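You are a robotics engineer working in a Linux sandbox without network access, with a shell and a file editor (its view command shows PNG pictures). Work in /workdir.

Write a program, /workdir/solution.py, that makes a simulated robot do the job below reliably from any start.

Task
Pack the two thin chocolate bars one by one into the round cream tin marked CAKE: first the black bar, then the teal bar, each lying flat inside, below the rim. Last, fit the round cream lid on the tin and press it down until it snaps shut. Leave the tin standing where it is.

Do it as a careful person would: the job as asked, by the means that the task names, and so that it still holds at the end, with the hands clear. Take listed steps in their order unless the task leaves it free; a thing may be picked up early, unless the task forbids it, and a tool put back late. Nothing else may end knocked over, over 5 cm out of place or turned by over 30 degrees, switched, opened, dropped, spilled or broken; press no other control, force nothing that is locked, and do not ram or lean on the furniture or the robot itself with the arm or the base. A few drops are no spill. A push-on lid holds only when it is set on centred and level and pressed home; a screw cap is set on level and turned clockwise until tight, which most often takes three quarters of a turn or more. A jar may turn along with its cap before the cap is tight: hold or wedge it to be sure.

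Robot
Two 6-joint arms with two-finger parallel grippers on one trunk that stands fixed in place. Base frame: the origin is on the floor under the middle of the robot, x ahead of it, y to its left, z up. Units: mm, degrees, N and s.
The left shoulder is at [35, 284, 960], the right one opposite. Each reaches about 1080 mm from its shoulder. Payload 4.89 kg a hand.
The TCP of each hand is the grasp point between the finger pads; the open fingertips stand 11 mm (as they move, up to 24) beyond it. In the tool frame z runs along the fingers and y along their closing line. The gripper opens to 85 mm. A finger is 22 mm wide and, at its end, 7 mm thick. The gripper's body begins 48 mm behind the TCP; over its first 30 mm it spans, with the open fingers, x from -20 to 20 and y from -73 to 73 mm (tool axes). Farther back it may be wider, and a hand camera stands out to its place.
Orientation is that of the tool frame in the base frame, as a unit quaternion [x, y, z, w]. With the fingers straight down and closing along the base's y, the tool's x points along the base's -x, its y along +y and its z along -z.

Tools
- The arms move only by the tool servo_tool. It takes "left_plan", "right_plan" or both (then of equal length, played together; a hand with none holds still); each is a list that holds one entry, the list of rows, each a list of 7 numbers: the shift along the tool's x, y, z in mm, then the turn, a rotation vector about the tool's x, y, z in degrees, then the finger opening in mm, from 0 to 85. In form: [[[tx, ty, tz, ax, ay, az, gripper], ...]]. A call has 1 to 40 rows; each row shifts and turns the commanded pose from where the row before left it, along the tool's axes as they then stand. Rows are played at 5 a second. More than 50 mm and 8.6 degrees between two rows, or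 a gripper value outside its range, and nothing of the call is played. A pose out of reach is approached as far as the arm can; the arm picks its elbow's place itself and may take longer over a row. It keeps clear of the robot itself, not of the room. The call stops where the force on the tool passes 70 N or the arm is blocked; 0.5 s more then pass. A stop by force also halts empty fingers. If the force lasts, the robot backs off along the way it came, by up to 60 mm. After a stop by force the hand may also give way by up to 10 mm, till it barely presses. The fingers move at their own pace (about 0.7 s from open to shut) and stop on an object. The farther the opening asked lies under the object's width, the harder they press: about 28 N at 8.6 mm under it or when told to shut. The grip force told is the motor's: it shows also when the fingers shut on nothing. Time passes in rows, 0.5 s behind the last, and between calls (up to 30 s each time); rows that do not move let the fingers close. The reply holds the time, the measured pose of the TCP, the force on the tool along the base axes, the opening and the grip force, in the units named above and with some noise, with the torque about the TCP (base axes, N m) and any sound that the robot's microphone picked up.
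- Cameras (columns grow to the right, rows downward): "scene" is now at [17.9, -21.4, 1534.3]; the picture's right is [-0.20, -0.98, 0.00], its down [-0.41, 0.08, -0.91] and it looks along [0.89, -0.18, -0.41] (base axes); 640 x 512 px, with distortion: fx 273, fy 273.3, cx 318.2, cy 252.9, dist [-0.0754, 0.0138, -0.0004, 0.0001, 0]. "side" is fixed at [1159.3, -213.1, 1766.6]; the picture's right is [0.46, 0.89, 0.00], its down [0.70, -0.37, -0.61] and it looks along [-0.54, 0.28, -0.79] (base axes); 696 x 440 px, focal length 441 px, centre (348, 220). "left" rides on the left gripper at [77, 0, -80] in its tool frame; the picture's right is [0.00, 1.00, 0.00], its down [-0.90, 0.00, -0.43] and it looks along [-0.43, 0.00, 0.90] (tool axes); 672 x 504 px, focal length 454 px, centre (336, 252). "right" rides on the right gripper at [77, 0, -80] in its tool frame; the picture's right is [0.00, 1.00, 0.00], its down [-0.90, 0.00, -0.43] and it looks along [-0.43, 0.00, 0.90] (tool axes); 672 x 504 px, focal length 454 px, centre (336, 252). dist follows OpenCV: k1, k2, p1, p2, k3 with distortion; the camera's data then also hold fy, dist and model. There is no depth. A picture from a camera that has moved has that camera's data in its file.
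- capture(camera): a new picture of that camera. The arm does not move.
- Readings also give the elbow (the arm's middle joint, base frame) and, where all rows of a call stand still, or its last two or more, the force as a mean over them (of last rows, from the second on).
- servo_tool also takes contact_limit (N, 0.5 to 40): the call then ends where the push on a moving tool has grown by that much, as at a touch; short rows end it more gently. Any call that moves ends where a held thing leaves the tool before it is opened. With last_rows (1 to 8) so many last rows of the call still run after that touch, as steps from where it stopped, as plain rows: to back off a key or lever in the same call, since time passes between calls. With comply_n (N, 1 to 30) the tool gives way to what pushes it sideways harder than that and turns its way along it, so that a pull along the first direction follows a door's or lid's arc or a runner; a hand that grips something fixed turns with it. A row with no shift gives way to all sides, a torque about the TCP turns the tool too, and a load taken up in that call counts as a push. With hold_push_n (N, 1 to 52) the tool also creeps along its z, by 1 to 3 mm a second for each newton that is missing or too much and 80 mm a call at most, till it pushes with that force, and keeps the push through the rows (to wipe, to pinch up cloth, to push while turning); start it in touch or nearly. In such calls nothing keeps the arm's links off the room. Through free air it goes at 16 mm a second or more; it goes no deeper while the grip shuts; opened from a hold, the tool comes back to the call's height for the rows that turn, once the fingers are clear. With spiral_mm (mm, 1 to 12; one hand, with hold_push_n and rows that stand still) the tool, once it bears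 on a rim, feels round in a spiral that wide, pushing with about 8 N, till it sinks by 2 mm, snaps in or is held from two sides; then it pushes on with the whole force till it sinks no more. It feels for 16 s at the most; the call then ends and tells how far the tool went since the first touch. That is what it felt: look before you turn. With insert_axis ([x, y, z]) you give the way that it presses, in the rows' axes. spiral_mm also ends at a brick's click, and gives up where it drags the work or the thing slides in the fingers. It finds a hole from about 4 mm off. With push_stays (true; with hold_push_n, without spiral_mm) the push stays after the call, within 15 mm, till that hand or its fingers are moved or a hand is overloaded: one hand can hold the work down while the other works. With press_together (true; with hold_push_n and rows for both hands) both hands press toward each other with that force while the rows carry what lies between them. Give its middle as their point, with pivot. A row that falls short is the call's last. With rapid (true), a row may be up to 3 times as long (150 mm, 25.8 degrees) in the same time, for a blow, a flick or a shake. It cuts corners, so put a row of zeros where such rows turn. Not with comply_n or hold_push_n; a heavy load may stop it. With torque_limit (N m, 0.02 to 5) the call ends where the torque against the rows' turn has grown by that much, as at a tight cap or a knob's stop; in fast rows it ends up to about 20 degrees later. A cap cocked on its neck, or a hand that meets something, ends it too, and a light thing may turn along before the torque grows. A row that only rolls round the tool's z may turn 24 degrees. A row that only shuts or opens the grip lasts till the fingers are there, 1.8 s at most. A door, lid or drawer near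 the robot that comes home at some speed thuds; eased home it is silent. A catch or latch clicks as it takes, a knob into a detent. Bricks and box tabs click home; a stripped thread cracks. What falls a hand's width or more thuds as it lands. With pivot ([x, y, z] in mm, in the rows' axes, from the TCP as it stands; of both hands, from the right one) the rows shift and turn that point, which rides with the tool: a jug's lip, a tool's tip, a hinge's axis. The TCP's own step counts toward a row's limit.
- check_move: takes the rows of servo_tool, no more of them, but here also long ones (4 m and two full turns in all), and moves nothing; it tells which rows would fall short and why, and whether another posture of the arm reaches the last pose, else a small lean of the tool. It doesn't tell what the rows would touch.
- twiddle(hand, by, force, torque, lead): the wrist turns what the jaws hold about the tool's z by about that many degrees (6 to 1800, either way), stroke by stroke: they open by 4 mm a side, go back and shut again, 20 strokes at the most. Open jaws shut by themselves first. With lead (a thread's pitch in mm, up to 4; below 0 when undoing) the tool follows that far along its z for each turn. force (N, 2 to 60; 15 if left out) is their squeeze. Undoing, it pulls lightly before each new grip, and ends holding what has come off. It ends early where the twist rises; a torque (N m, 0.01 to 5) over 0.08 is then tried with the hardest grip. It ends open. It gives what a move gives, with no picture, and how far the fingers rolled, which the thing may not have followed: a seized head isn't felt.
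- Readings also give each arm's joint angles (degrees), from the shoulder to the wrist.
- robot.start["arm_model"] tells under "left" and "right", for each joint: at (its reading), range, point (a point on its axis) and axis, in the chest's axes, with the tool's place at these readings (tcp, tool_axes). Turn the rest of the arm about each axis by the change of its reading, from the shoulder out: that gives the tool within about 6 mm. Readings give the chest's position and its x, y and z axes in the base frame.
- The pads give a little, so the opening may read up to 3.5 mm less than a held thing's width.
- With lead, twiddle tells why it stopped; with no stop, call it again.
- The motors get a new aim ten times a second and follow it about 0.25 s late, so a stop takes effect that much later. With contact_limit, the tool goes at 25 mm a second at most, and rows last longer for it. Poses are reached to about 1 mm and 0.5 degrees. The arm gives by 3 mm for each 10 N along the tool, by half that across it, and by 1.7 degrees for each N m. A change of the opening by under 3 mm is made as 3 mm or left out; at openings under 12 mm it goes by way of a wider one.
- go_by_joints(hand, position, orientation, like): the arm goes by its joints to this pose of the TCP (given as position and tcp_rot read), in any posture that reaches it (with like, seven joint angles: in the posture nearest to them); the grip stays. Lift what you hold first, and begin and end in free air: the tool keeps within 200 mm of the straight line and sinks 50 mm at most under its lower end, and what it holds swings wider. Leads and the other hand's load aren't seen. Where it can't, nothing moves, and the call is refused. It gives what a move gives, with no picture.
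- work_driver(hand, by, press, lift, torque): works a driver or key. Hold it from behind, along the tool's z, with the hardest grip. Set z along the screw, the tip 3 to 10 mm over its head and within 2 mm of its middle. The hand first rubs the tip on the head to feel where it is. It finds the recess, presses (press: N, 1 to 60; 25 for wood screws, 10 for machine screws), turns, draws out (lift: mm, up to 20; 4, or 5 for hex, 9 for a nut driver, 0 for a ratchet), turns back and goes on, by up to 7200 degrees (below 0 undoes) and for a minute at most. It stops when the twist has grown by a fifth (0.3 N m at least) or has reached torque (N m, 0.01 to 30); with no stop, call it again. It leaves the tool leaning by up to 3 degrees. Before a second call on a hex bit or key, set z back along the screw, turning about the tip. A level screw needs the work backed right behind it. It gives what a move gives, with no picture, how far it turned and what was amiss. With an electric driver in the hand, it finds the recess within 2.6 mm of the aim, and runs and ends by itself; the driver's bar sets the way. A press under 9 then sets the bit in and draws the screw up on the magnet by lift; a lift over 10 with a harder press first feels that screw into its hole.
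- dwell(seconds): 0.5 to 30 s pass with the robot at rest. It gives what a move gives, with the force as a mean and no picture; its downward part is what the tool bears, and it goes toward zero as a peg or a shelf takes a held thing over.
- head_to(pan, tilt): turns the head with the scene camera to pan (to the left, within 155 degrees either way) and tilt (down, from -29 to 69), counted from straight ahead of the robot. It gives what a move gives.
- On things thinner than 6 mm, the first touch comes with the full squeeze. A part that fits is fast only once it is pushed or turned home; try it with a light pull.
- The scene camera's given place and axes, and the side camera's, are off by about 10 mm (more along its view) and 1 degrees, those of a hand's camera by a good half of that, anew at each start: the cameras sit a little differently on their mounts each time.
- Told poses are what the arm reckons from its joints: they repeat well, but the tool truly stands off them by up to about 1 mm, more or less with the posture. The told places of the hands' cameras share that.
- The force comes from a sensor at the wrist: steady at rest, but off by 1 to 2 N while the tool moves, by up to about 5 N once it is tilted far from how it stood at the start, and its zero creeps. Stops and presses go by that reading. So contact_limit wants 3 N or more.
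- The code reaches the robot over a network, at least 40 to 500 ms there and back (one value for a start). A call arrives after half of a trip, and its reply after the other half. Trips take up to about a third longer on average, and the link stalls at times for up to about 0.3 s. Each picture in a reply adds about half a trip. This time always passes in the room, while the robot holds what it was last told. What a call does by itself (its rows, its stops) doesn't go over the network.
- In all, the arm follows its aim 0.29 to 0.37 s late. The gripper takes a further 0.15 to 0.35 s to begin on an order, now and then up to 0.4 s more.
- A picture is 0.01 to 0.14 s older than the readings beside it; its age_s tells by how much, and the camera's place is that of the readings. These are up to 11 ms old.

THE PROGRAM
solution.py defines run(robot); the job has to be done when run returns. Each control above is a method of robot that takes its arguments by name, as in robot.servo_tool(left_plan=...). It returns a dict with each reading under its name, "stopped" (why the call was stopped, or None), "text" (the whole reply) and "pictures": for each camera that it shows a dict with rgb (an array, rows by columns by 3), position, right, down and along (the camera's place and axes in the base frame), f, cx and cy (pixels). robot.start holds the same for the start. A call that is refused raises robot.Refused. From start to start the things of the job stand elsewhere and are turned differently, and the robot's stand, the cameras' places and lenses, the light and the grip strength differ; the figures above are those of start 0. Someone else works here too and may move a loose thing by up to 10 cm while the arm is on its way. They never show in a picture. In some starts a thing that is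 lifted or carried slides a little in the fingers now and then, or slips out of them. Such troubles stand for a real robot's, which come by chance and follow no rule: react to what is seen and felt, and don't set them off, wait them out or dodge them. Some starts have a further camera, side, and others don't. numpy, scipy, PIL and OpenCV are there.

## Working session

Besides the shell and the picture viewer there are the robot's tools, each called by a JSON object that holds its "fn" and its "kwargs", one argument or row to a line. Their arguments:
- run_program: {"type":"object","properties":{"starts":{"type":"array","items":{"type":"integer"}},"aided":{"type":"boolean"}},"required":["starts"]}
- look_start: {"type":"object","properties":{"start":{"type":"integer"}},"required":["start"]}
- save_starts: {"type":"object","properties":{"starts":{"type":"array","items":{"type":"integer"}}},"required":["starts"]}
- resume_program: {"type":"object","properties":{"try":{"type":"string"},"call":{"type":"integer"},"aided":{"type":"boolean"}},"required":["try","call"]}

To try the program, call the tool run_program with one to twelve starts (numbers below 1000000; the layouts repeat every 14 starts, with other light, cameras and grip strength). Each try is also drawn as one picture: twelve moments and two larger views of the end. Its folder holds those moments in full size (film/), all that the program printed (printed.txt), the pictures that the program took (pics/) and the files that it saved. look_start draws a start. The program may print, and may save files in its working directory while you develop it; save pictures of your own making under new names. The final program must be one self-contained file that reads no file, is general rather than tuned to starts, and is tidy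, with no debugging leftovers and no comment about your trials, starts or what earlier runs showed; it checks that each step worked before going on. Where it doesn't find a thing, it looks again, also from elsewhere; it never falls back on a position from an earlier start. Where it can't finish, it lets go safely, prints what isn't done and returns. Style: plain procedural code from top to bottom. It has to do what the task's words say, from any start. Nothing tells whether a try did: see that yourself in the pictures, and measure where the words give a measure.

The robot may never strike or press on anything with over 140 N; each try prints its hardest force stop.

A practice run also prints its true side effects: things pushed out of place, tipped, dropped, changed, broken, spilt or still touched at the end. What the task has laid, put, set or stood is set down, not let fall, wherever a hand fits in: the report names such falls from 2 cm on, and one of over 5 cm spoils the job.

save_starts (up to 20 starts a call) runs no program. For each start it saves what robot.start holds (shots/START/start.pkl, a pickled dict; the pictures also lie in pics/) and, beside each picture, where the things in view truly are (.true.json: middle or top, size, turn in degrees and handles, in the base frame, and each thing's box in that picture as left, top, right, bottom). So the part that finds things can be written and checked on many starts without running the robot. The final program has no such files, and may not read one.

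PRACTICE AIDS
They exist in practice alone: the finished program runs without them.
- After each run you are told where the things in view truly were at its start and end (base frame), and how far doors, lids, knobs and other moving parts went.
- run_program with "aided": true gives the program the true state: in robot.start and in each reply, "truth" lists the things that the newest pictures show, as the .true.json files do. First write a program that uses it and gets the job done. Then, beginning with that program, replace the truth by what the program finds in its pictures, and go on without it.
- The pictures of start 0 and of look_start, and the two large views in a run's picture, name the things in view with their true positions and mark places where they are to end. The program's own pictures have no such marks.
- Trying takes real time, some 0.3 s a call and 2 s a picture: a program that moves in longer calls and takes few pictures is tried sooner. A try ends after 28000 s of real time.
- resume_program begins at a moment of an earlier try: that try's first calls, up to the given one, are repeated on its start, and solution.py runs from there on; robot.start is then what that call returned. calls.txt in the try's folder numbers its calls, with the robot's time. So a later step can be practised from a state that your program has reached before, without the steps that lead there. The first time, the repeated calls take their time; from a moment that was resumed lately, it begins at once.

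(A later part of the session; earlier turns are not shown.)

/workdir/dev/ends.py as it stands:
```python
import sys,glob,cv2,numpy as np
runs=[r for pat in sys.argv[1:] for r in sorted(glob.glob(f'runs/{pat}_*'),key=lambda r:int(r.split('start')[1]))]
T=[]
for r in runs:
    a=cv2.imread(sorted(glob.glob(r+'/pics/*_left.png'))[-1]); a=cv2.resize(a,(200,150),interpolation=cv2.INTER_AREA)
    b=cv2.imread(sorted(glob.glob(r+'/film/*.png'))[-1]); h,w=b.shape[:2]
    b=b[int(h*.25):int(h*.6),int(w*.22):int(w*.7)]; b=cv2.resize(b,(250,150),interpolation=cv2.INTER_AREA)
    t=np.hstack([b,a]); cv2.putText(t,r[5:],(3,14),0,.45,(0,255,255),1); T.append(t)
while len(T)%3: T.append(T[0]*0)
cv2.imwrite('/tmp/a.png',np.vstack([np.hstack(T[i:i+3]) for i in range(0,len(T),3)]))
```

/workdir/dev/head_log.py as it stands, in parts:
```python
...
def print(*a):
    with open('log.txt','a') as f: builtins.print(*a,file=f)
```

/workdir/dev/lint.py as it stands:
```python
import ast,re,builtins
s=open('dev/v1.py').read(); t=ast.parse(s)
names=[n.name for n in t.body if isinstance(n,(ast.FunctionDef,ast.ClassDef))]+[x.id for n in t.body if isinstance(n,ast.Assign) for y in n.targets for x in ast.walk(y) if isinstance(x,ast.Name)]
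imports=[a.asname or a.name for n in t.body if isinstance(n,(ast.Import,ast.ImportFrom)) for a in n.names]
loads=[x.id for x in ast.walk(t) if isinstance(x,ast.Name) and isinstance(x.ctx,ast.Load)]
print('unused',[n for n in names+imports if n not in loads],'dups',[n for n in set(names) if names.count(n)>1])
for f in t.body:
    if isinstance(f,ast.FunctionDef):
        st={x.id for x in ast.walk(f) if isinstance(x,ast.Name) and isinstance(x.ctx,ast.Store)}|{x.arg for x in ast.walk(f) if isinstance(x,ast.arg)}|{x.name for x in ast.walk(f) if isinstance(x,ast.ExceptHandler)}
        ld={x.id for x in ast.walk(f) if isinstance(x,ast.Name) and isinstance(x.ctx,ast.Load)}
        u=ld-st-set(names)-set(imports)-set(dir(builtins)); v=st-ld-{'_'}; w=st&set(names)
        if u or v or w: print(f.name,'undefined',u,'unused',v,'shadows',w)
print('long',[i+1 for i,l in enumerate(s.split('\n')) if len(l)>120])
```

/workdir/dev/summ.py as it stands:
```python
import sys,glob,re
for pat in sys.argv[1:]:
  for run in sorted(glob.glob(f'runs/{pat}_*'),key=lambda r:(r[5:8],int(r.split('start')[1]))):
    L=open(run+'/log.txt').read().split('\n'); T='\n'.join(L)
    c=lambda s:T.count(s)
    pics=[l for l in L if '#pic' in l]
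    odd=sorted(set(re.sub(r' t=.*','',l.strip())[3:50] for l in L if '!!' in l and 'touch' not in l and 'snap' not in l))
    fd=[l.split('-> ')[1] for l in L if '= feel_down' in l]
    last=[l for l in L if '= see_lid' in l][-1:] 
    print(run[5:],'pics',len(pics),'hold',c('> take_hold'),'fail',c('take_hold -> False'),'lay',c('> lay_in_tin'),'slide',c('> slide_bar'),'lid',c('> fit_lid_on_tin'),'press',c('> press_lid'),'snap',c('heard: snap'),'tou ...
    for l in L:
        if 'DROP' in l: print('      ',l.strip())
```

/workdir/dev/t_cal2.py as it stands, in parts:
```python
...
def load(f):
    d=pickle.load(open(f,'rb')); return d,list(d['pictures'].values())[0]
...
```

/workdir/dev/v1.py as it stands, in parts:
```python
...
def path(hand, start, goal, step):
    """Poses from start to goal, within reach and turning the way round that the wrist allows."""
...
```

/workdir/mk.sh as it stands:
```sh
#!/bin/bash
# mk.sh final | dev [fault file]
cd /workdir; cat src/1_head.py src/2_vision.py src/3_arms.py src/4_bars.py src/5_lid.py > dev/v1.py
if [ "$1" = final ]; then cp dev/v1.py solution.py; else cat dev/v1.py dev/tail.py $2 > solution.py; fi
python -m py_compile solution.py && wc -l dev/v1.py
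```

```bash
cd /workdir && ./mk.sh dev dev/f_mix.py && cat dev/f_mix.py
```

```text
1139 dev/v1.py

# fault injection: many drops on the move
LEFT={"black":3,"teal":3}
_lay=lay_in_tin
def lay_in_tin(job,hand,colour,hold):
    if LEFT[colour]<=0: return _lay(job,hand,colour,hold)
    st=job['robot'].start
    if 'rng' not in DEV: DEV['rng']=np.random.default_rng(SEED+int(abs(st['left_position'][0]*1000+st['right_position'][1]*10+st['pictures']['left']['f']*77)))
    rng=DEV['rng']
    bar=compose(tool_pose(job,hand),inverse(hold))
    up=carrying_level(job)+BAR_LENGTH/2*np.sin(np.radians(tilt_of(bar[1])))-bar[0][2]
    move(job,hand,shifted(tool_pose(job,hand),max(up,10)*UP),step=25)
    job["poses"][colour]=at_height(compose(tool_pose(job,hand),inverse(hold)),rest_level(job,colour,False))
    if not holding(job,hand): put_back(job,hand); return False
    lying=laying_pose(job,hand,colour,hold,tool_pose(job,hand))
    if not lying: put_back(job,hand); return False
    above=shifted(lying,(carrying_level(job)-rest_level(job,colour,True))*UP)
    az=heading(np.array(job['found_at'])[int(colour=='black')]-job['tin'])+rng.uniform(-10,15)
    move(job,hand,shifted(above,240*towards(az)),step=40)
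    if holding(job,hand):
        LEFT[colour]-=1
        d=rng.uniform(20,190); now=tool_pose(job,hand)
        pts=[d+40*k for k in range(6,0,-1) if d+40*k<225]+[x for x in d-40*np.arange(0,6) if x>0]+[0,0,0]
        P=[now]+[drawn_into_reach(hand,shifted(above,x*towards(az))) for x in pts]
        rows=[[float(v) for v in (*(a[1].T@(b[0]-a[0]))*min(1,49/max(1e-3,np.linalg.norm(b[0]-a[0]))),*rotation_between(a[1],b[1]),85 if x<=d else 60)] for a,b,x in zip(P,P[1:],pts)]
        job['reading']=job['robot'].servo_tool(**{hand+'_plan':[rows]}); job['opening'][hand]=85
        job['robot'].r.dwell(seconds=1.0)
        t=job['robot'].r.capture(camera='scene').get('truth',[])
        ang=abs((heading(compose(above,inverse(hold))[1][:,0])-az+90)%180-90)
        bars=[x for x in t if x['name']=='chocolate bar']
        log('DROP',colour,'d=%.0f ang=%.0f'%(d,ang),*['[%d z%d t%d]'%(apart(np.array(x['centre']),job['tin']),x['centre'][2],x['tilt']) for x in bars])
    job["poses"][colour]=at_height(compose(tool_pose(job,hand),inverse(hold)),rest_level(job,colour,False))
    let_go(job,hand); return False
SEED=1


# fault injection: forced drops
DROP={'black':None,'teal':None,'lid':(10,200)}
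def FAULT(spy,name,k):
    if name!='servo_tool' or not DEV['stack'] or DEV['stack'][-1] not in('lay_in_tin','fit_lid_on_tin'): return
    job=DEV['job']; hand='left' if 'left_plan' in k else 'right'
    what='lid' if DEV['stack'][-1]=='fit_lid_on_tin' else DEV['colour']
    if not DROP.get(what): return
    if 'rng' not in DEV: DEV['rng']=np.random.default_rng(int(abs(spy.start['left_position'][0]*1000+spy.start['right_position'][1]*10+spy.start['pictures']['left']['f']*77)))
    rows=k[hand+'_plan'][0]; pose=tool_pose(job,hand); P=[pose]
    for r in rows: P.append(compose(P[-1],(np.array(r[:3]),turn(r[3:6],1))))
    if apart(P[-1][0],job['tin'])>40 or apart(P[0][0],job['tin'])<100: return
    d=DEV['rng'].uniform(*DROP[what]); DROP[what]=None
    D=[apart(p[0],job['tin']) for p in P]
    i=next((i for i in range(1,len(P)) if D[i]<d),len(P)-1); f=np.clip((D[i-1]-d)/(D[i-1]-D[i]),0,1)
    g=rows[0][6]; o=min(85,g+40)
    new=rows[:i-1]+[[float(v*f) for v in rows[i-1][:6]]+[g]]+[[0,0,0,0,0,0,o]]*4+[[0,0,0,0,0,0,g]]*4
    r=spy.r.servo_tool(**{hand+'_plan':[new]})
    if r[hand+'_finger_gap']>g+8 or r['stopped']:
        spy.r.servo_tool(**{hand+'_plan':[[[0,0,0,0,0,0,o]]*4]}); r=spy.r.servo_tool(**{hand+'_plan':[[[0,0,0,0,0,0,g]]*4]})
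    t=spy.r.capture(camera='scene').get('truth',[])
    log('DROP',what,'d=%.0f'%d,*['[%s rel %s z%d y%d t%d]'%(x['name'][:4],(np.array(x['centre'])-job['tin'])[:2].round(),x['centre'][2],x['yaw'],x['tilt']) for x in t if x['name'] in('chocolate bar','lid') and apart(np.array(x['centre']),job['tin'])<300])
    return r
_pb=pack_bar
def pack_bar(job,colour):
    DEV['colour']=colour; _pb(job,colour)
```

{"fn": "run_program", "kwargs": {
  "starts": [222,223,224,225,226,227,228,229,230,231,232,233],
  "aided": true
}}

```text
start 222: the program ran to its end; ended at 578 s after 273 calls; force stops 0; side effects: none; picture: runs/019_start222/film.png
truly, at the start (base frame, mm): chocolate bar middle [830.0, -70.0, 887.0], turned -90.0 degrees; cake box top [775.0, 145.0, 884.0], turned 92.0 degrees; chocolate bar middle [850.0, -260.0, 887.0], turned -70.0 degrees; biscuit tin middle [775.0, 145.0, 922.0], turned 92.0 degrees
truly, at the end (base frame, mm): chocolate bar middle [772.0, 148.0, 891.0], turned -101.0 degrees; cake box top [772.0, 149.0, 884.0], turned 92.0 degrees; chocolate bar middle [772.0, 148.0, 903.0], turned -96.0 degrees; biscuit tin middle [772.0, 149.0, 922.0], turned 92.0 degrees
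truly, parts that move: baking cupboard drawer slides from 0 (shut) to 475 (open) mm: 0 at the start, 0 to 0 on the way, 0 at the end; oven door turns from 0 (shut) to 88 (open) degrees: -0 at the start, -0 to -0 on the way, -0 at the end; crockery cupboard door turns from 0 (shut) to 108 (open) degrees: 0 at the start, 0 to 0 on the way, 0 at the end
Both bars lie in the tin, and the lid has snapped shut.

start 223: the program ran to its end; ended at 625 s after 263 calls; force stops 0; side effects: none; picture: runs/019_start223/film.png
truly, at the start (base frame, mm): chocolate bar middle [756.0, -89.0, 887.0], turned -32.0 degrees; cake box top [796.0, 122.0, 884.0], turned -86.0 degrees; chocolate bar middle [780.0, -300.0, 887.0], turned -90.0 degrees; biscuit tin middle [796.0, 122.0, 922.0], turned -86.0 degrees; lid middle [790.0, 340.0, 897.0], turned -90.0 degrees
truly, at the end (base frame, mm): chocolate bar middle [796.0, 127.0, 891.0], turned -84.0 degrees; cake box top [796.0, 124.0, 884.0], turned -86.0 degrees; chocolate bar middle [796.0, 123.0, 903.0], turned -87.0 degrees; biscuit tin middle [796.0, 124.0, 922.0], turned -86.0 degrees
truly, parts that move: baking cupboard drawer slides from 0 (shut) to 475 (open) mm: 0 at the start, 0 to 0 on the way, 0 at the end; oven door turns from 0 (shut) to 88 (open) degrees: -0 at the start, -0 to -0 on the way, -0 at the end; crockery cupboard door turns from 0 (shut) to 108 (open) degrees: 0 at the start, 0 to 0 on the way, 0 at the end
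Both bars lie in the tin, and the lid has snapped shut.

start 224: the program ran to its end; ended at 633 s after 272 calls; force stops 0; side effects: none; picture: runs/019_start224/film.png
truly, at the start (base frame, mm): chocolate bar middle [820.0, -95.0, 887.0], turned 113.0 degrees; cake box top [809.0, 116.0, 884.0], turned 86.0 degrees; chocolate bar middle [754.0, -289.0, 887.0], turned -98.0 degrees; biscuit tin middle [809.0, 116.0, 922.0], turned 86.0 degrees
truly, at the end (base frame, mm): chocolate bar middle [808.0, 117.0, 891.0], turned 67.0 degrees; cake box top [809.0, 117.0, 884.0], turned 86.0 degrees; chocolate bar middle [808.0, 115.0, 903.0], turned -114.0 degrees; biscuit tin middle [809.0, 117.0, 922.0], turned 86.0 degrees
truly, parts that move: baking cupboard drawer slides from 0 (shut) to 475 (open) mm: 0 at the start, 0 to 0 on the way, 0 at the end; crockery cupboard door turns from 0 (shut) to 108 (open) degrees: 0 at the start, 0 to 0 on the way, 0 at the end
Both bars lie in the tin, and the lid has snapped shut.

start 225: the program ran to its end; ended at 607 s after 265 calls; force stops 0; side effects: none; picture: runs/019_start225/film.png
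truly, at the start (base frame, mm): chocolate bar middle [680.0, -207.0, 887.0], turned 91.0 degrees; cake box top [753.0, 11.0, 884.0], turned 0.0 degrees; chocolate bar middle [780.0, -300.0, 887.0], turned -90.0 degrees; biscuit tin middle [753.0, 11.0, 922.0], turned 0.0 degrees
truly, at the end (base frame, mm): chocolate bar middle [753.0, 12.0, 891.0], turned 72.0 degrees; cake box top [753.0, 11.0, 884.0], turned 0.0 degrees; chocolate bar middle [754.0, 10.0, 903.0], turned -82.0 degrees; biscuit tin middle [753.0, 11.0, 922.0], turned 0.0 degrees
truly, parts that move: baking cupboard drawer slides from 0 (shut) to 475 (open) mm: 0 at the start, 0 to 0 on the way, 0 at the end; oven door turns from 0 (shut) to 88 (open) degrees: -0 at the start, -0 to -0 on the way, -0 at the end; crockery cupboard door turns from 0 (shut) to 108 (open) degrees: 0 at the start, 0 to 0 on the way, 0 at the end
Both bars lie in the tin, and the lid has snapped shut.

start 226: the program ran to its end; ended at 652 s after 272 calls; force stops 0; side effects: none; picture: runs/019_start226/film.png
truly, at the start (base frame, mm): chocolate bar middle [742.0, -40.0, 887.0], turned 34.0 degrees; cake box top [820.0, 150.0, 884.0], turned -90.0 degrees; chocolate bar middle [721.0, -208.0, 887.0], turned 162.0 degrees; biscuit tin middle [820.0, 150.0, 922.0], turned -90.0 degrees; lid middle [790.0, 390.0, 897.0], turned -90.0 degrees
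truly, at the end (base frame, mm): chocolate bar middle [821.0, 151.0, 891.0], turned 45.0 degrees; cake box top [820.0, 151.0, 884.0], turned -90.0 degrees; chocolate bar middle [821.0, 152.0, 903.0], turned 44.0 degrees; biscuit tin middle [820.0, 151.0, 922.0], turned -90.0 degrees; oven glove middle [757.0, -519.0, 894.0], turned -86.0 degrees
truly, parts that move: baking cupboard drawer slides from 0 (shut) to 475 (open) mm: 0 at the start, 0 to 0 on the way, 0 at the end; crockery cupboard door turns from 0 (shut) to 108 (open) degrees: 0 at the start, 0 to 0 on the way, 0 at the end
Both bars lie in the tin, and the lid has snapped shut.

start 227: the program ran to its end; ended at 702 s after 318 calls; force stops 0; side effects: none; picture: runs/019_start227/film.png
truly, at the start (base frame, mm): chocolate bar middle [742.0, -121.0, 887.0], turned 91.0 degrees; cake box top [753.0, 100.0, 884.0], turned 17.0 degrees; chocolate bar middle [780.0, -300.0, 887.0], turned -90.0 degrees; biscuit tin middle [753.0, 100.0, 922.0], turned 17.0 degrees; lid middle [790.0, 340.0, 897.0], turned -90.0 degrees
truly, at the end (base frame, mm): chocolate bar middle [753.0, 102.0, 891.0], turned 90.0 degrees; cake box top [752.0, 101.0, 884.0], turned 17.0 degrees; chocolate bar middle [752.0, 99.0, 903.0], turned -93.0 degrees; biscuit tin middle [752.0, 101.0, 922.0], turned 17.0 degrees
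truly, parts that move: baking cupboard drawer slides from 0 (shut) to 475 (open) mm: 0 at the start, 0 to 0 on the way, 0 at the end; oven door turns from 0 (shut) to 88 (open) degrees: -0 at the start, -0 to -0 on the way, -0 at the end; crockery cupboard door turns from 0 (shut) to 108 (open) degrees: 0 at the start, 0 to 0 on the way, 0 at the end
Both bars lie in the tin, and the lid has snapped shut.

start 228: the program ran to its end; ended at 537 s after 267 calls; force stops 0; side effects: none; picture: runs/019_start228/film.png
truly, at the start (base frame, mm): chocolate bar middle [701.0, -116.0, 887.0], turned 102.0 degrees; cake box top [744.0, 110.0, 884.0], turned 88.0 degrees; chocolate bar middle [763.0, -317.0, 887.0], turned -145.0 degrees; biscuit tin middle [744.0, 110.0, 922.0], turned 88.0 degrees; lid middle [740.0, 340.0, 897.0], turned -90.0 degrees
truly, at the end (base frame, mm): chocolate bar middle [745.0, 117.0, 891.0], turned 89.0 degrees; chocolate bar middle [744.0, 112.0, 903.0], turned -80.0 degrees; biscuit tin middle [744.0, 113.0, 922.0], turned 88.0 degrees; oven glove middle [706.0, -569.0, 894.0], turned -86.0 degrees
truly, parts that move: baking cupboard drawer slides from 0 (shut) to 475 (open) mm: 0 at the start, 0 to 0 on the way, 0 at the end; oven door turns from 0 (shut) to 88 (open) degrees: -0 at the start, -0 to -0 on the way, -0 at the end; crockery cupboard door turns from 0 (shut) to 108 (open) degrees: 0 at the start, 0 to 0 on the way, 0 at the end
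Both bars lie in the tin, and the lid has snapped shut.

start 229: the program ran to its end; ended at 747 s after 330 calls; force stops 0; side effects: none; picture: runs/019_start229/film.png
truly, at the start (base frame, mm): chocolate bar middle [853.0, -94.0, 887.0], turned 146.0 degrees; cake box top [829.0, 109.0, 884.0], turned 1.0 degrees; chocolate bar middle [827.0, -290.0, 887.0], turned 178.0 degrees; biscuit tin middle [829.0, 109.0, 922.0], turned 1.0 degrees
truly, at the end (base frame, mm): chocolate bar middle [827.0, 108.0, 891.0], turned -128.0 degrees; cake box top [828.0, 109.0, 884.0], turned 1.0 degrees; chocolate bar middle [828.0, 108.0, 903.0], turned -126.0 degrees; biscuit tin middle [828.0, 109.0, 922.0], turned 1.0 degrees
truly, parts that move: baking cupboard drawer slides from 0 (shut) to 475 (open) mm: 0 at the start, 0 to 0 on the way, 0 at the end; oven door turns from 0 (shut) to 88 (open) degrees: -0 at the start, -0 to -0 on the way, -0 at the end; crockery cupboard door turns from 0 (shut) to 108 (open) degrees: 0 at the start, 0 to 0 on the way, 0 at the end
Both bars lie in the tin, and the lid has snapped shut.

start 230: the program ran to its end; ended at 697 s after 298 calls; force stops 0; side effects: none; picture: runs/019_start230/film.png
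truly, at the start (base frame, mm): chocolate bar middle [684.0, -103.0, 887.0], turned -178.0 degrees; cake box top [720.0, 139.0, 884.0], turned -9.0 degrees; chocolate bar middle [747.0, -249.0, 887.0], turned -21.0 degrees; biscuit tin middle [720.0, 139.0, 922.0], turned -9.0 degrees; lid middle [740.0, 390.0, 897.0], turned -90.0 degrees
truly, at the end (base frame, mm): chocolate bar middle [721.0, 142.0, 891.0], turned 94.0 degrees; cake box top [720.0, 141.0, 884.0], turned -8.0 degrees; chocolate bar middle [720.0, 141.0, 903.0], turned -88.0 degrees; biscuit tin middle [720.0, 141.0, 922.0], turned -8.0 degrees; oven glove middle [706.0, -519.0, 894.0], turned -86.0 degrees
truly, parts that move: baking cupboard drawer slides from 0 (shut) to 475 (open) mm: 0 at the start, 0 to 0 on the way, 0 at the end; oven door turns from 0 (shut) to 88 (open) degrees: -0 at the start, -0 to -0 on the way, -0 at the end; crockery cupboard door turns from 0 (shut) to 108 (open) degrees: 0 at the start, 0 to 0 on the way, 0 at the end
Both bars lie in the tin, and the lid has snapped shut.

start 231: the program ran to its end; ended at 620 s after 292 calls; force stops 0; side effects: none; picture: runs/019_start231/film.png
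truly, at the start (base frame, mm): chocolate bar middle [800.0, -71.0, 887.0], turned 35.0 degrees; cake box top [820.0, 150.0, 884.0], turned -90.0 degrees; chocolate bar middle [813.0, -246.0, 887.0], turned 5.0 degrees; biscuit tin middle [820.0, 150.0, 922.0], turned -90.0 degrees
truly, at the end (base frame, mm): chocolate bar middle [820.0, 152.0, 891.0], turned 22.0 degrees; cake box top [820.0, 151.0, 884.0], turned -90.0 degrees; chocolate bar middle [820.0, 151.0, 903.0], turned 54.0 degrees; biscuit tin middle [820.0, 151.0, 922.0], turned -90.0 degrees; oven glove middle [757.0, -519.0, 894.0], turned -86.0 degrees
truly, parts that move: baking cupboard drawer slides from 0 (shut) to 475 (open) mm: 0 at the start, 0 to 0 on the way, 0 at the end; oven door turns from 0 (shut) to 88 (open) degrees: -0 at the start, -0 to -0 on the way, -0 at the end; crockery cupboard door turns from 0 (shut) to 108 (open) degrees: 0 at the start, 0 to 0 on the way, 0 at the end
Both bars lie in the tin, and the lid has snapped shut.

start 232: the program ran to its end; ended at 537 s after 269 calls; force stops 0; side effects: none; picture: runs/019_start232/film.png
truly, at the start (base frame, mm): chocolate bar middle [730.0, -95.0, 887.0], turned 42.0 degrees; cake box top [820.0, 100.0, 884.0], turned -90.0 degrees; chocolate bar middle [746.0, -278.0, 887.0], turned 6.0 degrees; biscuit tin middle [820.0, 100.0, 922.0], turned -90.0 degrees
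truly, at the end (base frame, mm): chocolate bar middle [820.0, 101.0, 891.0], turned 65.0 degrees; cake box top [820.0, 101.0, 884.0], turned -90.0 degrees; chocolate bar middle [820.0, 100.0, 903.0], turned -106.0 degrees; biscuit tin middle [820.0, 101.0, 922.0], turned -90.0 degrees
truly, parts that move: baking cupboard drawer slides from 0 (shut) to 475 (open) mm: 0 at the start, 0 to 0 on the way, 0 at the end; oven door turns from 0 (shut) to 88 (open) degrees: -0 at the start, -0 to -0 on the way, -0 at the end; crockery cupboard door turns from 0 (shut) to 108 (open) degrees: 0 at the start, 0 to 0 on the way, 0 at the end
Both bars lie in the tin, and the lid has snapped shut.

start 233: the program ran to its end; ended at 583 s after 269 calls; force stops 0; side effects: none; picture: runs/019_start233/film.png
truly, at the start (base frame, mm): chocolate bar middle [794.0, -182.0, 887.0], turned 180.0 degrees; cake box top [814.0, 49.0, 884.0], turned 80.0 degrees; chocolate bar middle [741.0, -367.0, 887.0], turned 82.0 degrees; biscuit tin middle [814.0, 49.0, 922.0], turned 80.0 degrees
truly, at the end (base frame, mm): chocolate bar middle [814.0, 51.0, 891.0], turned 94.0 degrees; cake box top [814.0, 51.0, 884.0], turned 80.0 degrees; chocolate bar middle [814.0, 51.0, 903.0], turned 82.0 degrees; biscuit tin middle [814.0, 51.0, 922.0], turned 80.0 degrees
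truly, parts that move: baking cupboard drawer slides from 0 (shut) to 475 (open) mm: 0 at the start, 0 to 0 on the way, 0 at the end; oven door turns from 0 (shut) to 88 (open) degrees: -0 at the start, -0 to -0 on the way, -0 at the end; crockery cupboard door turns from 0 (shut) to 108 (open) degrees: 0 at the start, 0 to 0 on the way, 0 at the end
Both bars lie in the tin, and the lid has snapped shut.
```

```bash
cd /workdir && python dev/summ.py 019 | grep -v DROP | sed 's/touch.*end/end/' | cut -c1-260; python dev/ends.py 019; grep -h "DROP lid" runs/019_*/log.txt | sed 's/\[choc[^]]*\][^]]*\]//g' | cut -c1-120
```

```text
019_start222 pics 65 hold 10 fail 0 lay 2 slide 0 lid 2 press 1 snap 1 end  966.4 0.1>t ['stopped in row 4 (left hand): it sank and bears']
019_start223 pics 58 hold 10 fail 0 lay 2 slide 0 lid 2 press 1 snap 1 end  967.8 0.5>t ['stopped in row 4 (left hand): it sank and bears']
019_start224 pics 64 hold 10 fail 0 lay 2 slide 0 lid 2 press 1 snap 1 end  967.8 0.3>t ['heard: thud']
019_start225 pics 62 hold 10 fail 0 lay 2 slide 0 lid 2 press 1 snap 1 end  967.2 0.2>t ['stopped in row 4 (left hand): it sank and bears']
019_start226 pics 63 hold 10 fail 0 lay 2 slide 0 lid 2 press 1 snap 1 end  966.5 0.2>t ['stopped in row 4 (left hand): it sank and bears']
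019_start227 pics 71 hold 13 fail 0 lay 3 slide 0 lid 2 press 1 snap 1 end  967.  0.7>t ['heard: thud', 'stopped in row 5 (right hand): the held thing l', 'stopped in row 6 (right hand): the held thing l']
019_start228 pics 58 hold 10 fail 0 lay 2 slide 0 lid 2 press 1 snap 2 end  968.5 0.4>t ['heard: pop']
019_start229 pics 69 hold 13 fail 0 lay 4 slide 2 lid 2 press 1 snap 1 end  966.4 0.5>t ['heard: thud', 'right hand out of reach, approached as far as t', 'stopped in row 1 (right hand): the held thing l', 'stopped in row 4 (left hand): it sank and bears', 'st
019_start230 pics 65 hold 12 fail 0 lay 2 slide 0 lid 3 press 1 snap 1 end  965.9 0.1>t ['heard: thud', 'right hand out of reach, approached as far as t', 'stopped in row 4 (left hand): it sank and bears', 'stopped in row 5 (left hand): the held thing le', 'st
019_start231 pics 63 hold 10 fail 0 lay 2 slide 2 lid 2 press 1 snap 1 end  966.3 0.6>t ['stopped in row 4 (left hand): it sank and bears']
019_start232 pics 60 hold 10 fail 0 lay 2 slide 0 lid 2 press 1 snap 1 end  966.3 0.2>t ['stopped in row 4 (left hand): it sank and bears']
019_start233 pics 61 hold 10 fail 0 lay 2 slide 0 lid 2 press 1 snap 1 end  966.8 0.3>t ['heard: thud', 'right hand out of reach, approached as far as t', 'stopped in row 4 (left hand): it sank and bears']
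    DROP lid d=86   [lid rel [ 31. 138.] z944 y-94 t29]
    DROP lid d=179   [lid rel [ -5. 174.] z940 y-91 t27]
    DROP lid d=135   [lid rel [ 23. 136.] z944 y-91 t30]
    DROP lid d=182   [lid rel [ 18. 172.] z940 y-89 t27]
    DROP lid d=43   [lid rel [-9. 49.] z976 y-90 t10]
    DROP lid d=170   [lid rel [ 21. 159.] z941 y-88 t28]
    DROP lid d=57   [lid rel [-0. 68.] z974 y-90 t12]
    DROP lid d=11   [lid rel [-1. 14.] z977 y-90 t7]
    DROP lid d=93   [lid rel [ 13. 138.] z944 y-87 t30]
    DROP lid d=152   [lid rel [-13. 141.] z944 y-91 t29]
    DROP lid d=73   [lid rel [-29. 144.] z943 y-101 t29]
    DROP lid d=151   [lid rel [-18. 150.] z943 y-92 t28]
```

View /tmp/a.png

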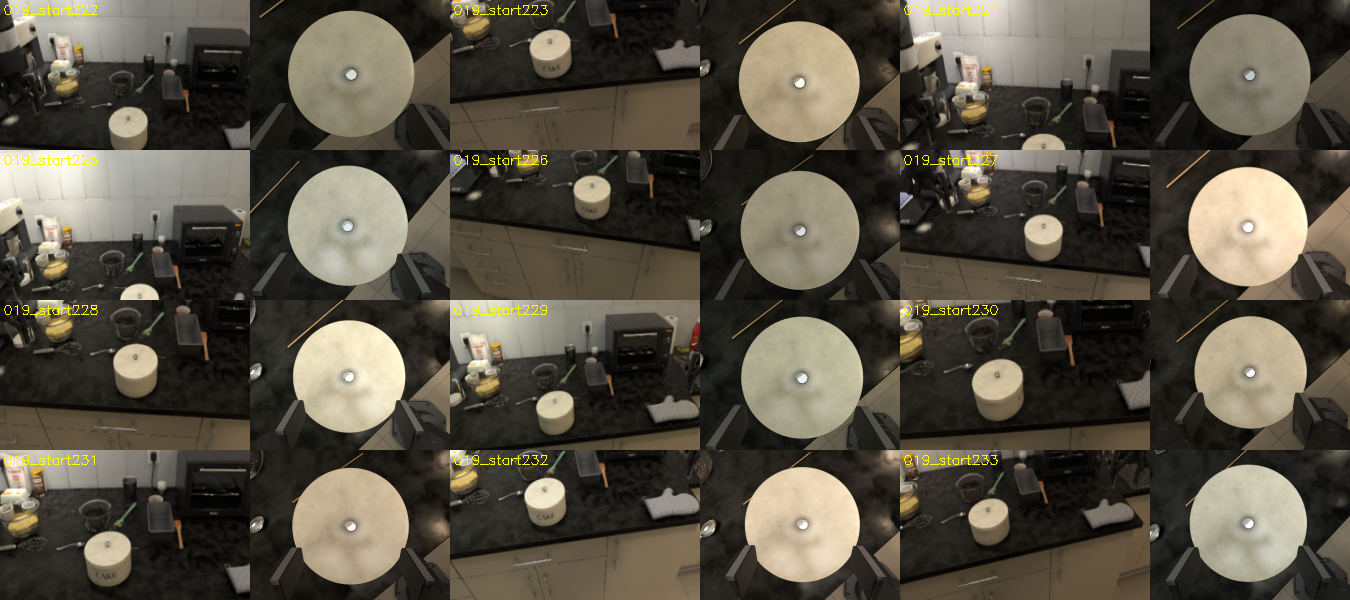

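```bash
cd /workdir && python - <<'E'
import pickle,glob,numpy as np
P=[];A=[]
for f in glob.glob('shots/*/start.pkl'):
    s=pickle.load(open(f,'rb'))
    k=[k for k in s if 'chest' in k]
    P.append(s[k[0]]);A.append(np.ravel(s[k[1]]))
print(k,len(P),np.min(P,0),np.max(P,0),np.ptp(A,axis=0))
E
./mk.sh final && python dev/lint.py && grep -n "truth\|open(\|pickle\|log(" solution.py; md5sum solution.py; cp solution.py dev/final_candidate.py
```

```text
['chest position', 'chest axes'] 30 [-2.000e-01 -3.000e-01  9.599e+02] [3.000e-01 2.000e-01 9.603e+02] [0.     0.0002 0.     0.0002 0.     0.     0.     0.     0.    ]
1139 dev/v1.py
unused ['run'] dups []
long []
407:    image, spokes = np.log(brightness(cam, 1.5) + 10), towards(np.arange(0, 360, 8.0))
e4f86473c2f521f0a5482866e4774cd0  solution.py
```

{"fn": "run_program", "kwargs": {
  "starts": [300,301,302,303,304,305,306,307,308,309,310,311]
}}

```text
start 300: the program ran to its end; ended at 276 s after 113 calls; force stops 0; side effects: none; picture: runs/020_start300/film.png
truly, at the start (base frame, mm): chocolate bar middle [684.0, -103.0, 887.0], turned -178.0 degrees; cake box top [720.0, 139.0, 884.0], turned -8.0 degrees; chocolate bar middle [747.0, -249.0, 887.0], turned -21.0 degrees; biscuit tin middle [720.0, 139.0, 922.0], turned -8.0 degrees
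truly, at the end (base frame, mm): chocolate bar middle [720.0, 139.0, 891.0], turned -162.0 degrees; cake box top [720.0, 139.0, 884.0], turned -9.0 degrees; chocolate bar middle [720.0, 138.0, 903.0], turned -85.0 degrees; biscuit tin middle [720.0, 139.0, 922.0], turned -9.0 degrees; oven glove middle [707.0, -519.0, 894.0], turned -86.0 degrees
truly, parts that move: baking cupboard drawer slides from 0 (shut) to 475 (open) mm: 0 at the start, 0 to 0 on the way, 0 at the end; oven door turns from 0 (shut) to 88 (open) degrees: -0 at the start, -0 to -0 on the way, -0 at the end; crockery cupboard door turns from 0 (shut) to 108 (open) degrees: 0 at the start, 0 to 0 on the way, 0 at the end
Both bars lie in the tin, and the lid has snapped shut.

start 301: the program ran to its end; ended at 241 s after 118 calls; force stops 0; side effects: none; picture: runs/020_start301/film.png
truly, at the start (base frame, mm): chocolate bar middle [800.0, -71.0, 887.0], turned 35.0 degrees; cake box top [820.0, 150.0, 884.0], turned -90.0 degrees; chocolate bar middle [813.0, -246.0, 887.0], turned 5.0 degrees; biscuit tin middle [820.0, 150.0, 922.0], turned -90.0 degrees
truly, at the end (base frame, mm): chocolate bar middle [820.0, 152.0, 891.0], turned 43.0 degrees; cake box top [819.0, 151.0, 884.0], turned -90.0 degrees; chocolate bar middle [820.0, 152.0, 903.0], turned 47.0 degrees; biscuit tin middle [819.0, 151.0, 922.0], turned -90.0 degrees; oven glove middle [757.0, -519.0, 894.0], turned -86.0 degrees
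truly, parts that move: baking cupboard drawer slides from 0 (shut) to 475 (open) mm: 0 at the start, 0 to 0 on the way, 0 at the end; oven door turns from 0 (shut) to 88 (open) degrees: -0 at the start, -0 to -0 on the way, -0 at the end; crockery cupboard door turns from 0 (shut) to 108 (open) degrees: 0 at the start, 0 to 0 on the way, 0 at the end
Both bars lie in the tin, and the lid has snapped shut.

start 302: the program ran to its end; ended at 257 s after 113 calls; force stops 0; side effects: none; picture: runs/020_start302/film.png
truly, at the start (base frame, mm): chocolate bar middle [730.0, -95.0, 887.0], turned 42.0 degrees; cake box top [820.0, 100.0, 884.0], turned -90.0 degrees; chocolate bar middle [746.0, -278.0, 887.0], turned 6.0 degrees; biscuit tin middle [820.0, 100.0, 922.0], turned -90.0 degrees
truly, at the end (base frame, mm): chocolate bar middle [821.0, 100.0, 891.0], turned 66.0 degrees; cake box top [820.0, 100.0, 884.0], turned -90.0 degrees; chocolate bar middle [819.0, 99.0, 903.0], turned -114.0 degrees; biscuit tin middle [820.0, 100.0, 922.0], turned -90.0 degrees
truly, parts that move: baking cupboard drawer slides from 0 (shut) to 475 (open) mm: 0 at the start, 0 to 0 on the way, 0 at the end; oven door turns from 0 (shut) to 88 (open) degrees: -0 at the start, -0 to -0 on the way, -0 at the end; crockery cupboard door turns from 0 (shut) to 108 (open) degrees: 0 at the start, 0 to 0 on the way, 0 at the end
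Both bars lie in the tin, and the lid has snapped shut.

start 303: the program ran to its end; ended at 257 s after 117 calls; force stops 0; side effects: none; picture: runs/020_start303/film.png
truly, at the start (base frame, mm): chocolate bar middle [794.0, -182.0, 887.0], turned 180.0 degrees; cake box top [814.0, 49.0, 884.0], turned 80.0 degrees; chocolate bar middle [741.0, -367.0, 887.0], turned 82.0 degrees; biscuit tin middle [814.0, 49.0, 922.0], turned 80.0 degrees
truly, at the end (base frame, mm): chocolate bar middle [813.0, 49.0, 891.0], turned -172.0 degrees; cake box top [814.0, 49.0, 884.0], turned 80.0 degrees; chocolate bar middle [814.0, 49.0, 903.0], turned 82.0 degrees; biscuit tin middle [814.0, 49.0, 922.0], turned 80.0 degrees
truly, parts that move: baking cupboard drawer slides from 0 (shut) to 475 (open) mm: 0 at the start, 0 to 0 on the way, 0 at the end; oven door turns from 0 (shut) to 88 (open) degrees: -0 at the start, -0 to -0 on the way, -0 at the end; crockery cupboard door turns from 0 (shut) to 108 (open) degrees: 0 at the start, 0 to 0 on the way, 0 at the end
Both bars lie in the tin, and the lid has snapped shut.

start 304: the program ran to its end; ended at 371 s after 152 calls; force stops 0; side effects: none; picture: runs/020_start304/film.png
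truly, at the start (base frame, mm): chocolate bar middle [748.0, -131.0, 887.0], turned 155.0 degrees; cake box top [768.0, 67.0, 884.0], turned 100.0 degrees; chocolate bar middle [742.0, -307.0, 887.0], turned -48.0 degrees; biscuit tin middle [768.0, 67.0, 922.0], turned 100.0 degrees
truly, at the end (base frame, mm): chocolate bar middle [768.0, 69.0, 891.0], turned 79.0 degrees; cake box top [768.0, 67.0, 884.0], turned 100.0 degrees; chocolate bar middle [767.0, 66.0, 903.0], turned -96.0 degrees; biscuit tin middle [768.0, 67.0, 922.0], turned 100.0 degrees
truly, parts that move: baking cupboard drawer slides from 0 (shut) to 475 (open) mm: 0 at the start, 0 to 0 on the way, 0 at the end; oven door turns from 0 (shut) to 88 (open) degrees: -0 at the start, -0 to -0 on the way, -0 at the end; crockery cupboard door turns from 0 (shut) to 108 (open) degrees: 0 at the start, 0 to 0 on the way, 0 at the end
Both bars lie in the tin, and the lid has snapped shut.

start 305: the program ran to its end; ended at 243 s after 115 calls; force stops 0; side effects: none; picture: runs/020_start305/film.png
truly, at the start (base frame, mm): chocolate bar middle [761.0, -147.0, 887.0], turned -120.0 degrees; cake box top [781.0, 74.0, 884.0], turned 10.0 degrees; chocolate bar middle [768.0, -326.0, 887.0], turned 4.0 degrees; biscuit tin middle [781.0, 74.0, 922.0], turned 10.0 degrees; lid middle [790.0, 340.0, 897.0], turned -90.0 degrees
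truly, at the end (base frame, mm): chocolate bar middle [781.0, 74.0, 891.0], turned -96.0 degrees; cake box top [780.0, 74.0, 884.0], turned 10.0 degrees; chocolate bar middle [780.0, 77.0, 903.0], turned 85.0 degrees; biscuit tin middle [780.0, 74.0, 922.0], turned 10.0 degrees
truly, parts that move: baking cupboard drawer slides from 0 (shut) to 475 (open) mm: 0 at the start, 0 to 0 on the way, 0 at the end; oven door turns from 0 (shut) to 88 (open) degrees: -0 at the start, -0 to -0 on the way, -0 at the end; crockery cupboard door turns from 0 (shut) to 108 (open) degrees: 0 at the start, 0 to 0 on the way, 0 at the end
Both bars lie in the tin, and the lid has snapped shut.

start 306: the program ran to its end; ended at 228 s after 116 calls; force stops 0; side effects: none; picture: runs/020_start306/film.png
truly, at the start (base frame, mm): chocolate bar middle [830.0, -70.0, 887.0], turned -90.0 degrees; cake box top [775.0, 145.0, 884.0], turned 92.0 degrees; chocolate bar middle [850.0, -260.0, 887.0], turned -70.0 degrees; biscuit tin middle [775.0, 145.0, 922.0], turned 92.0 degrees
truly, at the end (base frame, mm): chocolate bar middle [774.0, 143.0, 891.0], turned -97.0 degrees; cake box top [774.0, 144.0, 884.0], turned 92.0 degrees; chocolate bar middle [775.0, 144.0, 903.0], turned -102.0 degrees; biscuit tin middle [774.0, 144.0, 922.0], turned 92.0 degrees
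truly, parts that move: baking cupboard drawer slides from 0 (shut) to 475 (open) mm: 0 at the start, 0 to 0 on the way, 0 at the end; oven door turns from 0 (shut) to 88 (open) degrees: -0 at the start, -0 to -0 on the way, -0 at the end; crockery cupboard door turns from 0 (shut) to 108 (open) degrees: 0 at the start, 0 to 0 on the way, 0 at the end
Both bars lie in the tin, and the lid has snapped shut.

start 307: the program ran to its end; ended at 300 s after 144 calls; force stops 0; side effects: none; picture: runs/020_start307/film.png
truly, at the start (base frame, mm): chocolate bar middle [756.0, -89.0, 887.0], turned -32.0 degrees; cake box top [796.0, 122.0, 884.0], turned -86.0 degrees; chocolate bar middle [780.0, -300.0, 887.0], turned -90.0 degrees; biscuit tin middle [796.0, 122.0, 922.0], turned -86.0 degrees; lid middle [790.0, 340.0, 897.0], turned -90.0 degrees
truly, at the end (base frame, mm): chocolate bar middle [794.0, 121.0, 891.0], turned -104.0 degrees; cake box top [795.0, 122.0, 884.0], turned -86.0 degrees; chocolate bar middle [794.0, 122.0, 903.0], turned -107.0 degrees; biscuit tin middle [795.0, 122.0, 922.0], turned -86.0 degrees
truly, parts that move: baking cupboard drawer slides from 0 (shut) to 475 (open) mm: 0 at the start, 0 to 0 on the way, 0 at the end; oven door turns from 0 (shut) to 88 (open) degrees: -0 at the start, -0 to -0 on the way, -0 at the end; crockery cupboard door turns from 0 (shut) to 108 (open) degrees: 0 at the start, 0 to 0 on the way, 0 at the end
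Both bars lie in the tin, and the lid has snapped shut.

start 308: the program ran to its end; ended at 354 s after 168 calls; force stops 0; side effects: none; picture: runs/020_start308/film.png
truly, at the start (base frame, mm): chocolate bar middle [820.0, -95.0, 887.0], turned 113.0 degrees; cake box top [809.0, 116.0, 884.0], turned 86.0 degrees; chocolate bar middle [754.0, -289.0, 887.0], turned -98.0 degrees; biscuit tin middle [809.0, 116.0, 922.0], turned 86.0 degrees
truly, at the end (base frame, mm): chocolate bar middle [807.0, 113.0, 891.0], turned 73.0 degrees; cake box top [808.0, 112.0, 884.0], turned 86.0 degrees; chocolate bar middle [807.0, 113.0, 903.0], turned -114.0 degrees; biscuit tin middle [808.0, 112.0, 922.0], turned 86.0 degrees
truly, parts that move: baking cupboard drawer slides from 0 (shut) to 475 (open) mm: 0 at the start, 0 to 0 on the way, 0 at the end
Both bars lie in the tin, and the lid has snapped shut.

start 309: the program ran to its end; ended at 247 s after 116 calls; force stops 0; side effects: none; picture: runs/020_start309/film.png
truly, at the start (base frame, mm): chocolate bar middle [680.0, -207.0, 887.0], turned 91.0 degrees; cake box top [753.0, 11.0, 884.0], turned 0.0 degrees; chocolate bar middle [780.0, -300.0, 887.0], turned -90.0 degrees; biscuit tin middle [753.0, 11.0, 922.0], turned 0.0 degrees; lid middle [790.0, 340.0, 897.0], turned -90.0 degrees
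truly, at the end (base frame, mm): chocolate bar middle [752.0, 12.0, 891.0], turned 75.0 degrees; cake box top [753.0, 11.0, 884.0], turned 0.0 degrees; chocolate bar middle [753.0, 10.0, 903.0], turned -82.0 degrees; biscuit tin middle [753.0, 11.0, 922.0], turned 0.0 degrees
truly, parts that move: baking cupboard drawer slides from 0 (shut) to 475 (open) mm: 0 at the start, 0 to 0 on the way, 0 at the end; oven door turns from 0 (shut) to 88 (open) degrees: -0 at the start, -0 to -0 on the way, -0 at the end; crockery cupboard door turns from 0 (shut) to 108 (open) degrees: 0 at the start, 0 to 0 on the way, 0 at the end
Both bars lie in the tin, and the lid has snapped shut.

start 310: the program ran to its end; ended at 239 s after 113 calls; force stops 0; side effects: none; picture: runs/020_start310/film.png
truly, at the start (base frame, mm): chocolate bar middle [742.0, -40.0, 887.0], turned 34.0 degrees; cake box top [820.0, 150.0, 884.0], turned -90.0 degrees; chocolate bar middle [721.0, -208.0, 887.0], turned 162.0 degrees; biscuit tin middle [820.0, 150.0, 922.0], turned -90.0 degrees; lid middle [790.0, 390.0, 897.0], turned -90.0 degrees
truly, at the end (base frame, mm): chocolate bar middle [820.0, 151.0, 891.0], turned 50.0 degrees; cake box top [820.0, 150.0, 884.0], turned -90.0 degrees; chocolate bar middle [820.0, 151.0, 903.0], turned 50.0 degrees; biscuit tin middle [820.0, 150.0, 922.0], turned -90.0 degrees; oven glove middle [757.0, -519.0, 894.0], turned -86.0 degrees
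truly, parts that move: baking cupboard drawer slides from 0 (shut) to 475 (open) mm: 0 at the start, 0 to 0 on the way, 0 at the end; crockery cupboard door turns from 0 (shut) to 108 (open) degrees: 0 at the start, 0 to 0 on the way, 0 at the end
Both bars lie in the tin, and the lid has snapped shut.

start 311: the program ran to its end; ended at 265 s after 114 calls; force stops 0; side effects: none; picture: runs/020_start311/film.png
truly, at the start (base frame, mm): chocolate bar middle [742.0, -121.0, 887.0], turned 91.0 degrees; cake box top [753.0, 100.0, 884.0], turned 17.0 degrees; chocolate bar middle [780.0, -300.0, 887.0], turned -90.0 degrees; biscuit tin middle [753.0, 100.0, 922.0], turned 17.0 degrees
truly, at the end (base frame, mm): chocolate bar middle [754.0, 101.0, 891.0], turned 91.0 degrees; cake box top [753.0, 100.0, 884.0], turned 17.0 degrees; chocolate bar middle [753.0, 99.0, 903.0], turned -82.0 degrees; biscuit tin middle [753.0, 100.0, 922.0], turned 17.0 degrees
truly, parts that move: baking cupboard drawer slides from 0 (shut) to 475 (open) mm: 0 at the start, 0 to 0 on the way, 0 at the end; oven door turns from 0 (shut) to 88 (open) degrees: -0 at the start, -0 to -0 on the way, -0 at the end; crockery cupboard door turns from 0 (shut) to 108 (open) degrees: 0 at the start, 0 to 0 on the way, 0 at the end
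Both bars lie in the tin, and the lid has snapped shut.
```

```bash
cd /workdir && python dev/ends.py 020; ls runs/020_start308; head -5 runs/020_start308/calls.txt | cut -c1-300; for s in 304 307 308; do echo == $s; grep -n -i "left the tool\|thud\|pop\|snap\|stopped" runs/020_start$s/calls.txt | cut -c1-160; done
```

```text
calls.txt
film
film.png
pics
printed.txt
solution.py
1 1.9 s servo_tool
2 4.1 s servo_tool
3 4.2 s capture
4 9.7 s servo_tool
5 9.8 s capture
== 304
== 307
== 308
```

View /tmp/a.png

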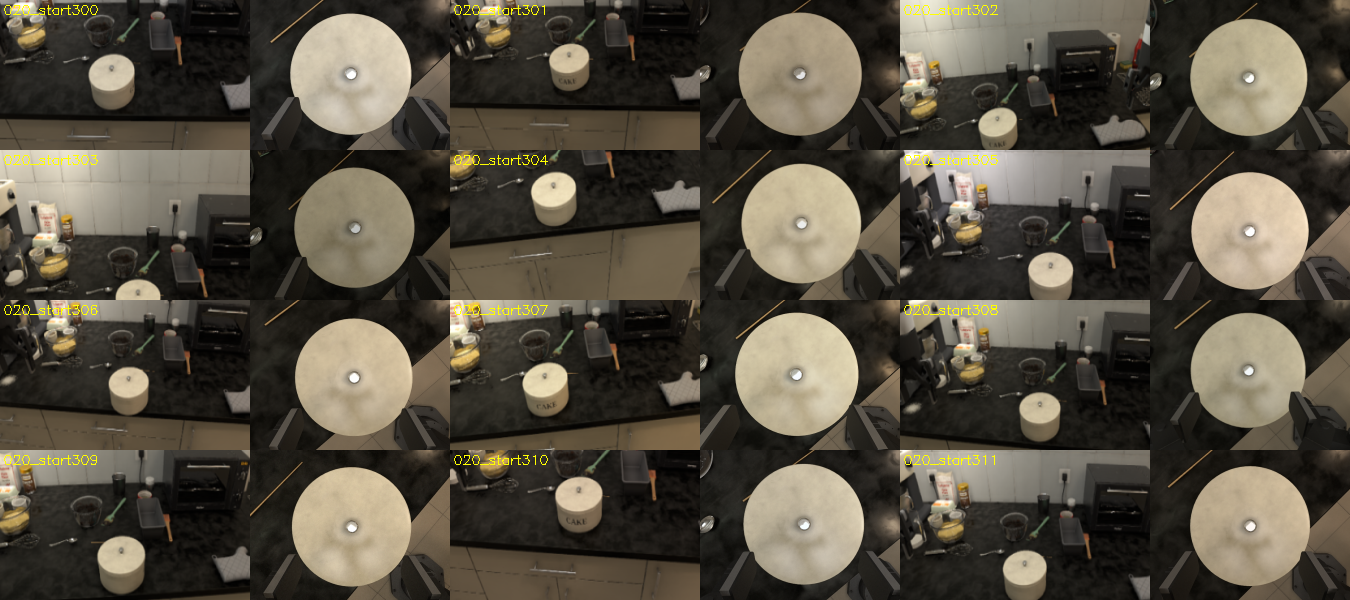

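```bash
cd /workdir && cat dev/mont.py; ls runs/020_start304/pics | head -100 | tr '\n' ' '; echo; for s in 304 307 308; do ls runs/020_start$s/pics/*.png | wc -l; done; sed -n '55,100p' runs/020_start304/calls.txt | tr '\n' ';'
```

```text
import sys,pickle,cv2,numpy as np,os
out=sys.argv[1]; cols=int(sys.argv[2]); ims=[]
for f in sys.argv[3:]:
    if f.endswith('pkl'):
        d=pickle.load(open(f,'rb')); im=list(d['pictures'].values())[0]['rgb'][:,:,::-1].copy()
    else: im=cv2.imread(f)
    c=np.zeros((512,696,3),np.uint8); im=im[:512,:696]; c[:im.shape[0],:im.shape[1]]=im
    cv2.putText(c,os.path.basename(f),(5,15),0,.5,(0,255,255),1); ims.append(c)
while len(ims)%cols: ims.append(ims[0]*0)
cv2.imwrite(out,np.vstack([np.hstack(ims[i:i+cols]) for i in range(0,len(ims),cols)]))
000_left.json 000_left.png 000_right.json 000_right.png 000_scene.json 000_scene.png 000_side.json 000_side.png 004_left.json 004_left.png 007_left.json 007_left.png 009_left.json 009_left.png 012_left.json 012_left.png 014_left.json 014_left.png 017_left.json 017_left.png 021_right.json 021_right.png 024_right.json 024_right.png 026_right.json 026_right.png 029_right.json 029_right.png 031_right.json 031_right.png 034_right.json 034_right.png 037_right.json 037_right.png 040_right.json 040_right.png 043_right.json 043_right.png 046_right.json 046_right.png 048_right.json 048_right.png 052_right.json 052_right.png 061_right.json 061_right.png 064_right.json 064_right.png 066_right.json 066_right.png 074_right.json 074_right.png 080_left.json 080_left.png 090_left.json 090_left.png 092_left.json 092_left.png 103_right.json 103_right.png 105_right.json 105_right.png 109_right.json 109_right.png 120_right.json 120_right.png 124_right.json 124_right.png 132_right.json 132_right.png 134_right.json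 134_right.png 141_right.json 141_right.png 145_left.json 145_left.png 147_left.json 147_left.png 150_left.json 150_left.png 152_right.json 152_right.png 157_left.json 157_left.png 164_left.json 164_left.png 168_left.json 168_left.png 169_right.json 169_right.png 171_left.json 171_left.png 172_right.json 172_right.png 184_left.json 184_left.png 
48
46
51
55 136.2 s servo_tool;56 137.5 s servo_tool;57 138.0 s capture;58 143.4 s servo_tool;59 148.6 s servo_tool;60 154.2 s servo_tool;61 154.6 s capture;62 156.4 s servo_tool;63 157.8 s servo_tool;64 159.1 s servo_tool;65 161.2 s servo_tool;66 163.6 s servo_tool;67 165.1 s servo_tool;68 167.4 s servo_tool;69 169.6 s servo_tool;70 170.1 s capture;71 171.8 s servo_tool;72 172.3 s capture;73 177.5 s servo_tool;74 180.3 s servo_tool;75 182.5 s servo_tool;76 184.6 s servo_tool;77 188.9 s servo_tool;78 193.9 s servo_tool;79 195.3 s servo_tool;80 195.7 s capture;81 199.0 s servo_tool;82 199.5 s capture;83 204.1 s servo_tool;84 208.8 s servo_tool;85 209.3 s capture;86 211.0 s servo_tool;87 213.1 s servo_tool;88 216.3 s servo_tool;89 217.7 s servo_tool;90 219.8 s servo_tool;91 222.0 s servo_tool;92 224.3 s servo_tool;93 225.6 s servo_tool;94 229.5 s servo_tool;95 230.0 s capture;96 234.4 s servo_tool;97 239.2 s servo_tool;98 239.6 s capture;99 241.2 s servo_tool;100 243.3 s servo_tool;
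```

```bash
cd /workdir && cat > dev/strip.py <<'E'
import sys,glob,cv2,numpy as np,os
rows=[]
for run in sys.argv[1:]:
    fs=sorted(f for f in glob.glob(f'runs/{run}/pics/*.png') if not os.path.basename(f).startswith('000'))[14:]
    ims=[]
    for f in fs:
        im=cv2.resize(cv2.imread(f),(168,126),interpolation=cv2.INTER_AREA)
        cv2.putText(im,run[9:]+' '+os.path.basename(f)[:5],(2,11),0,.4,(0,255,255),1); ims.append(im)
    while len(ims)%11: ims.append(ims[0]*0)
    rows+=[np.hstack(ims[i:i+11]) for i in range(0,len(ims),11)]
cv2.imwrite('/tmp/a.png',np.vstack(rows))
E
python dev/strip.py 020_start304 020_start307 020_start308
```

```text
(no output)
```

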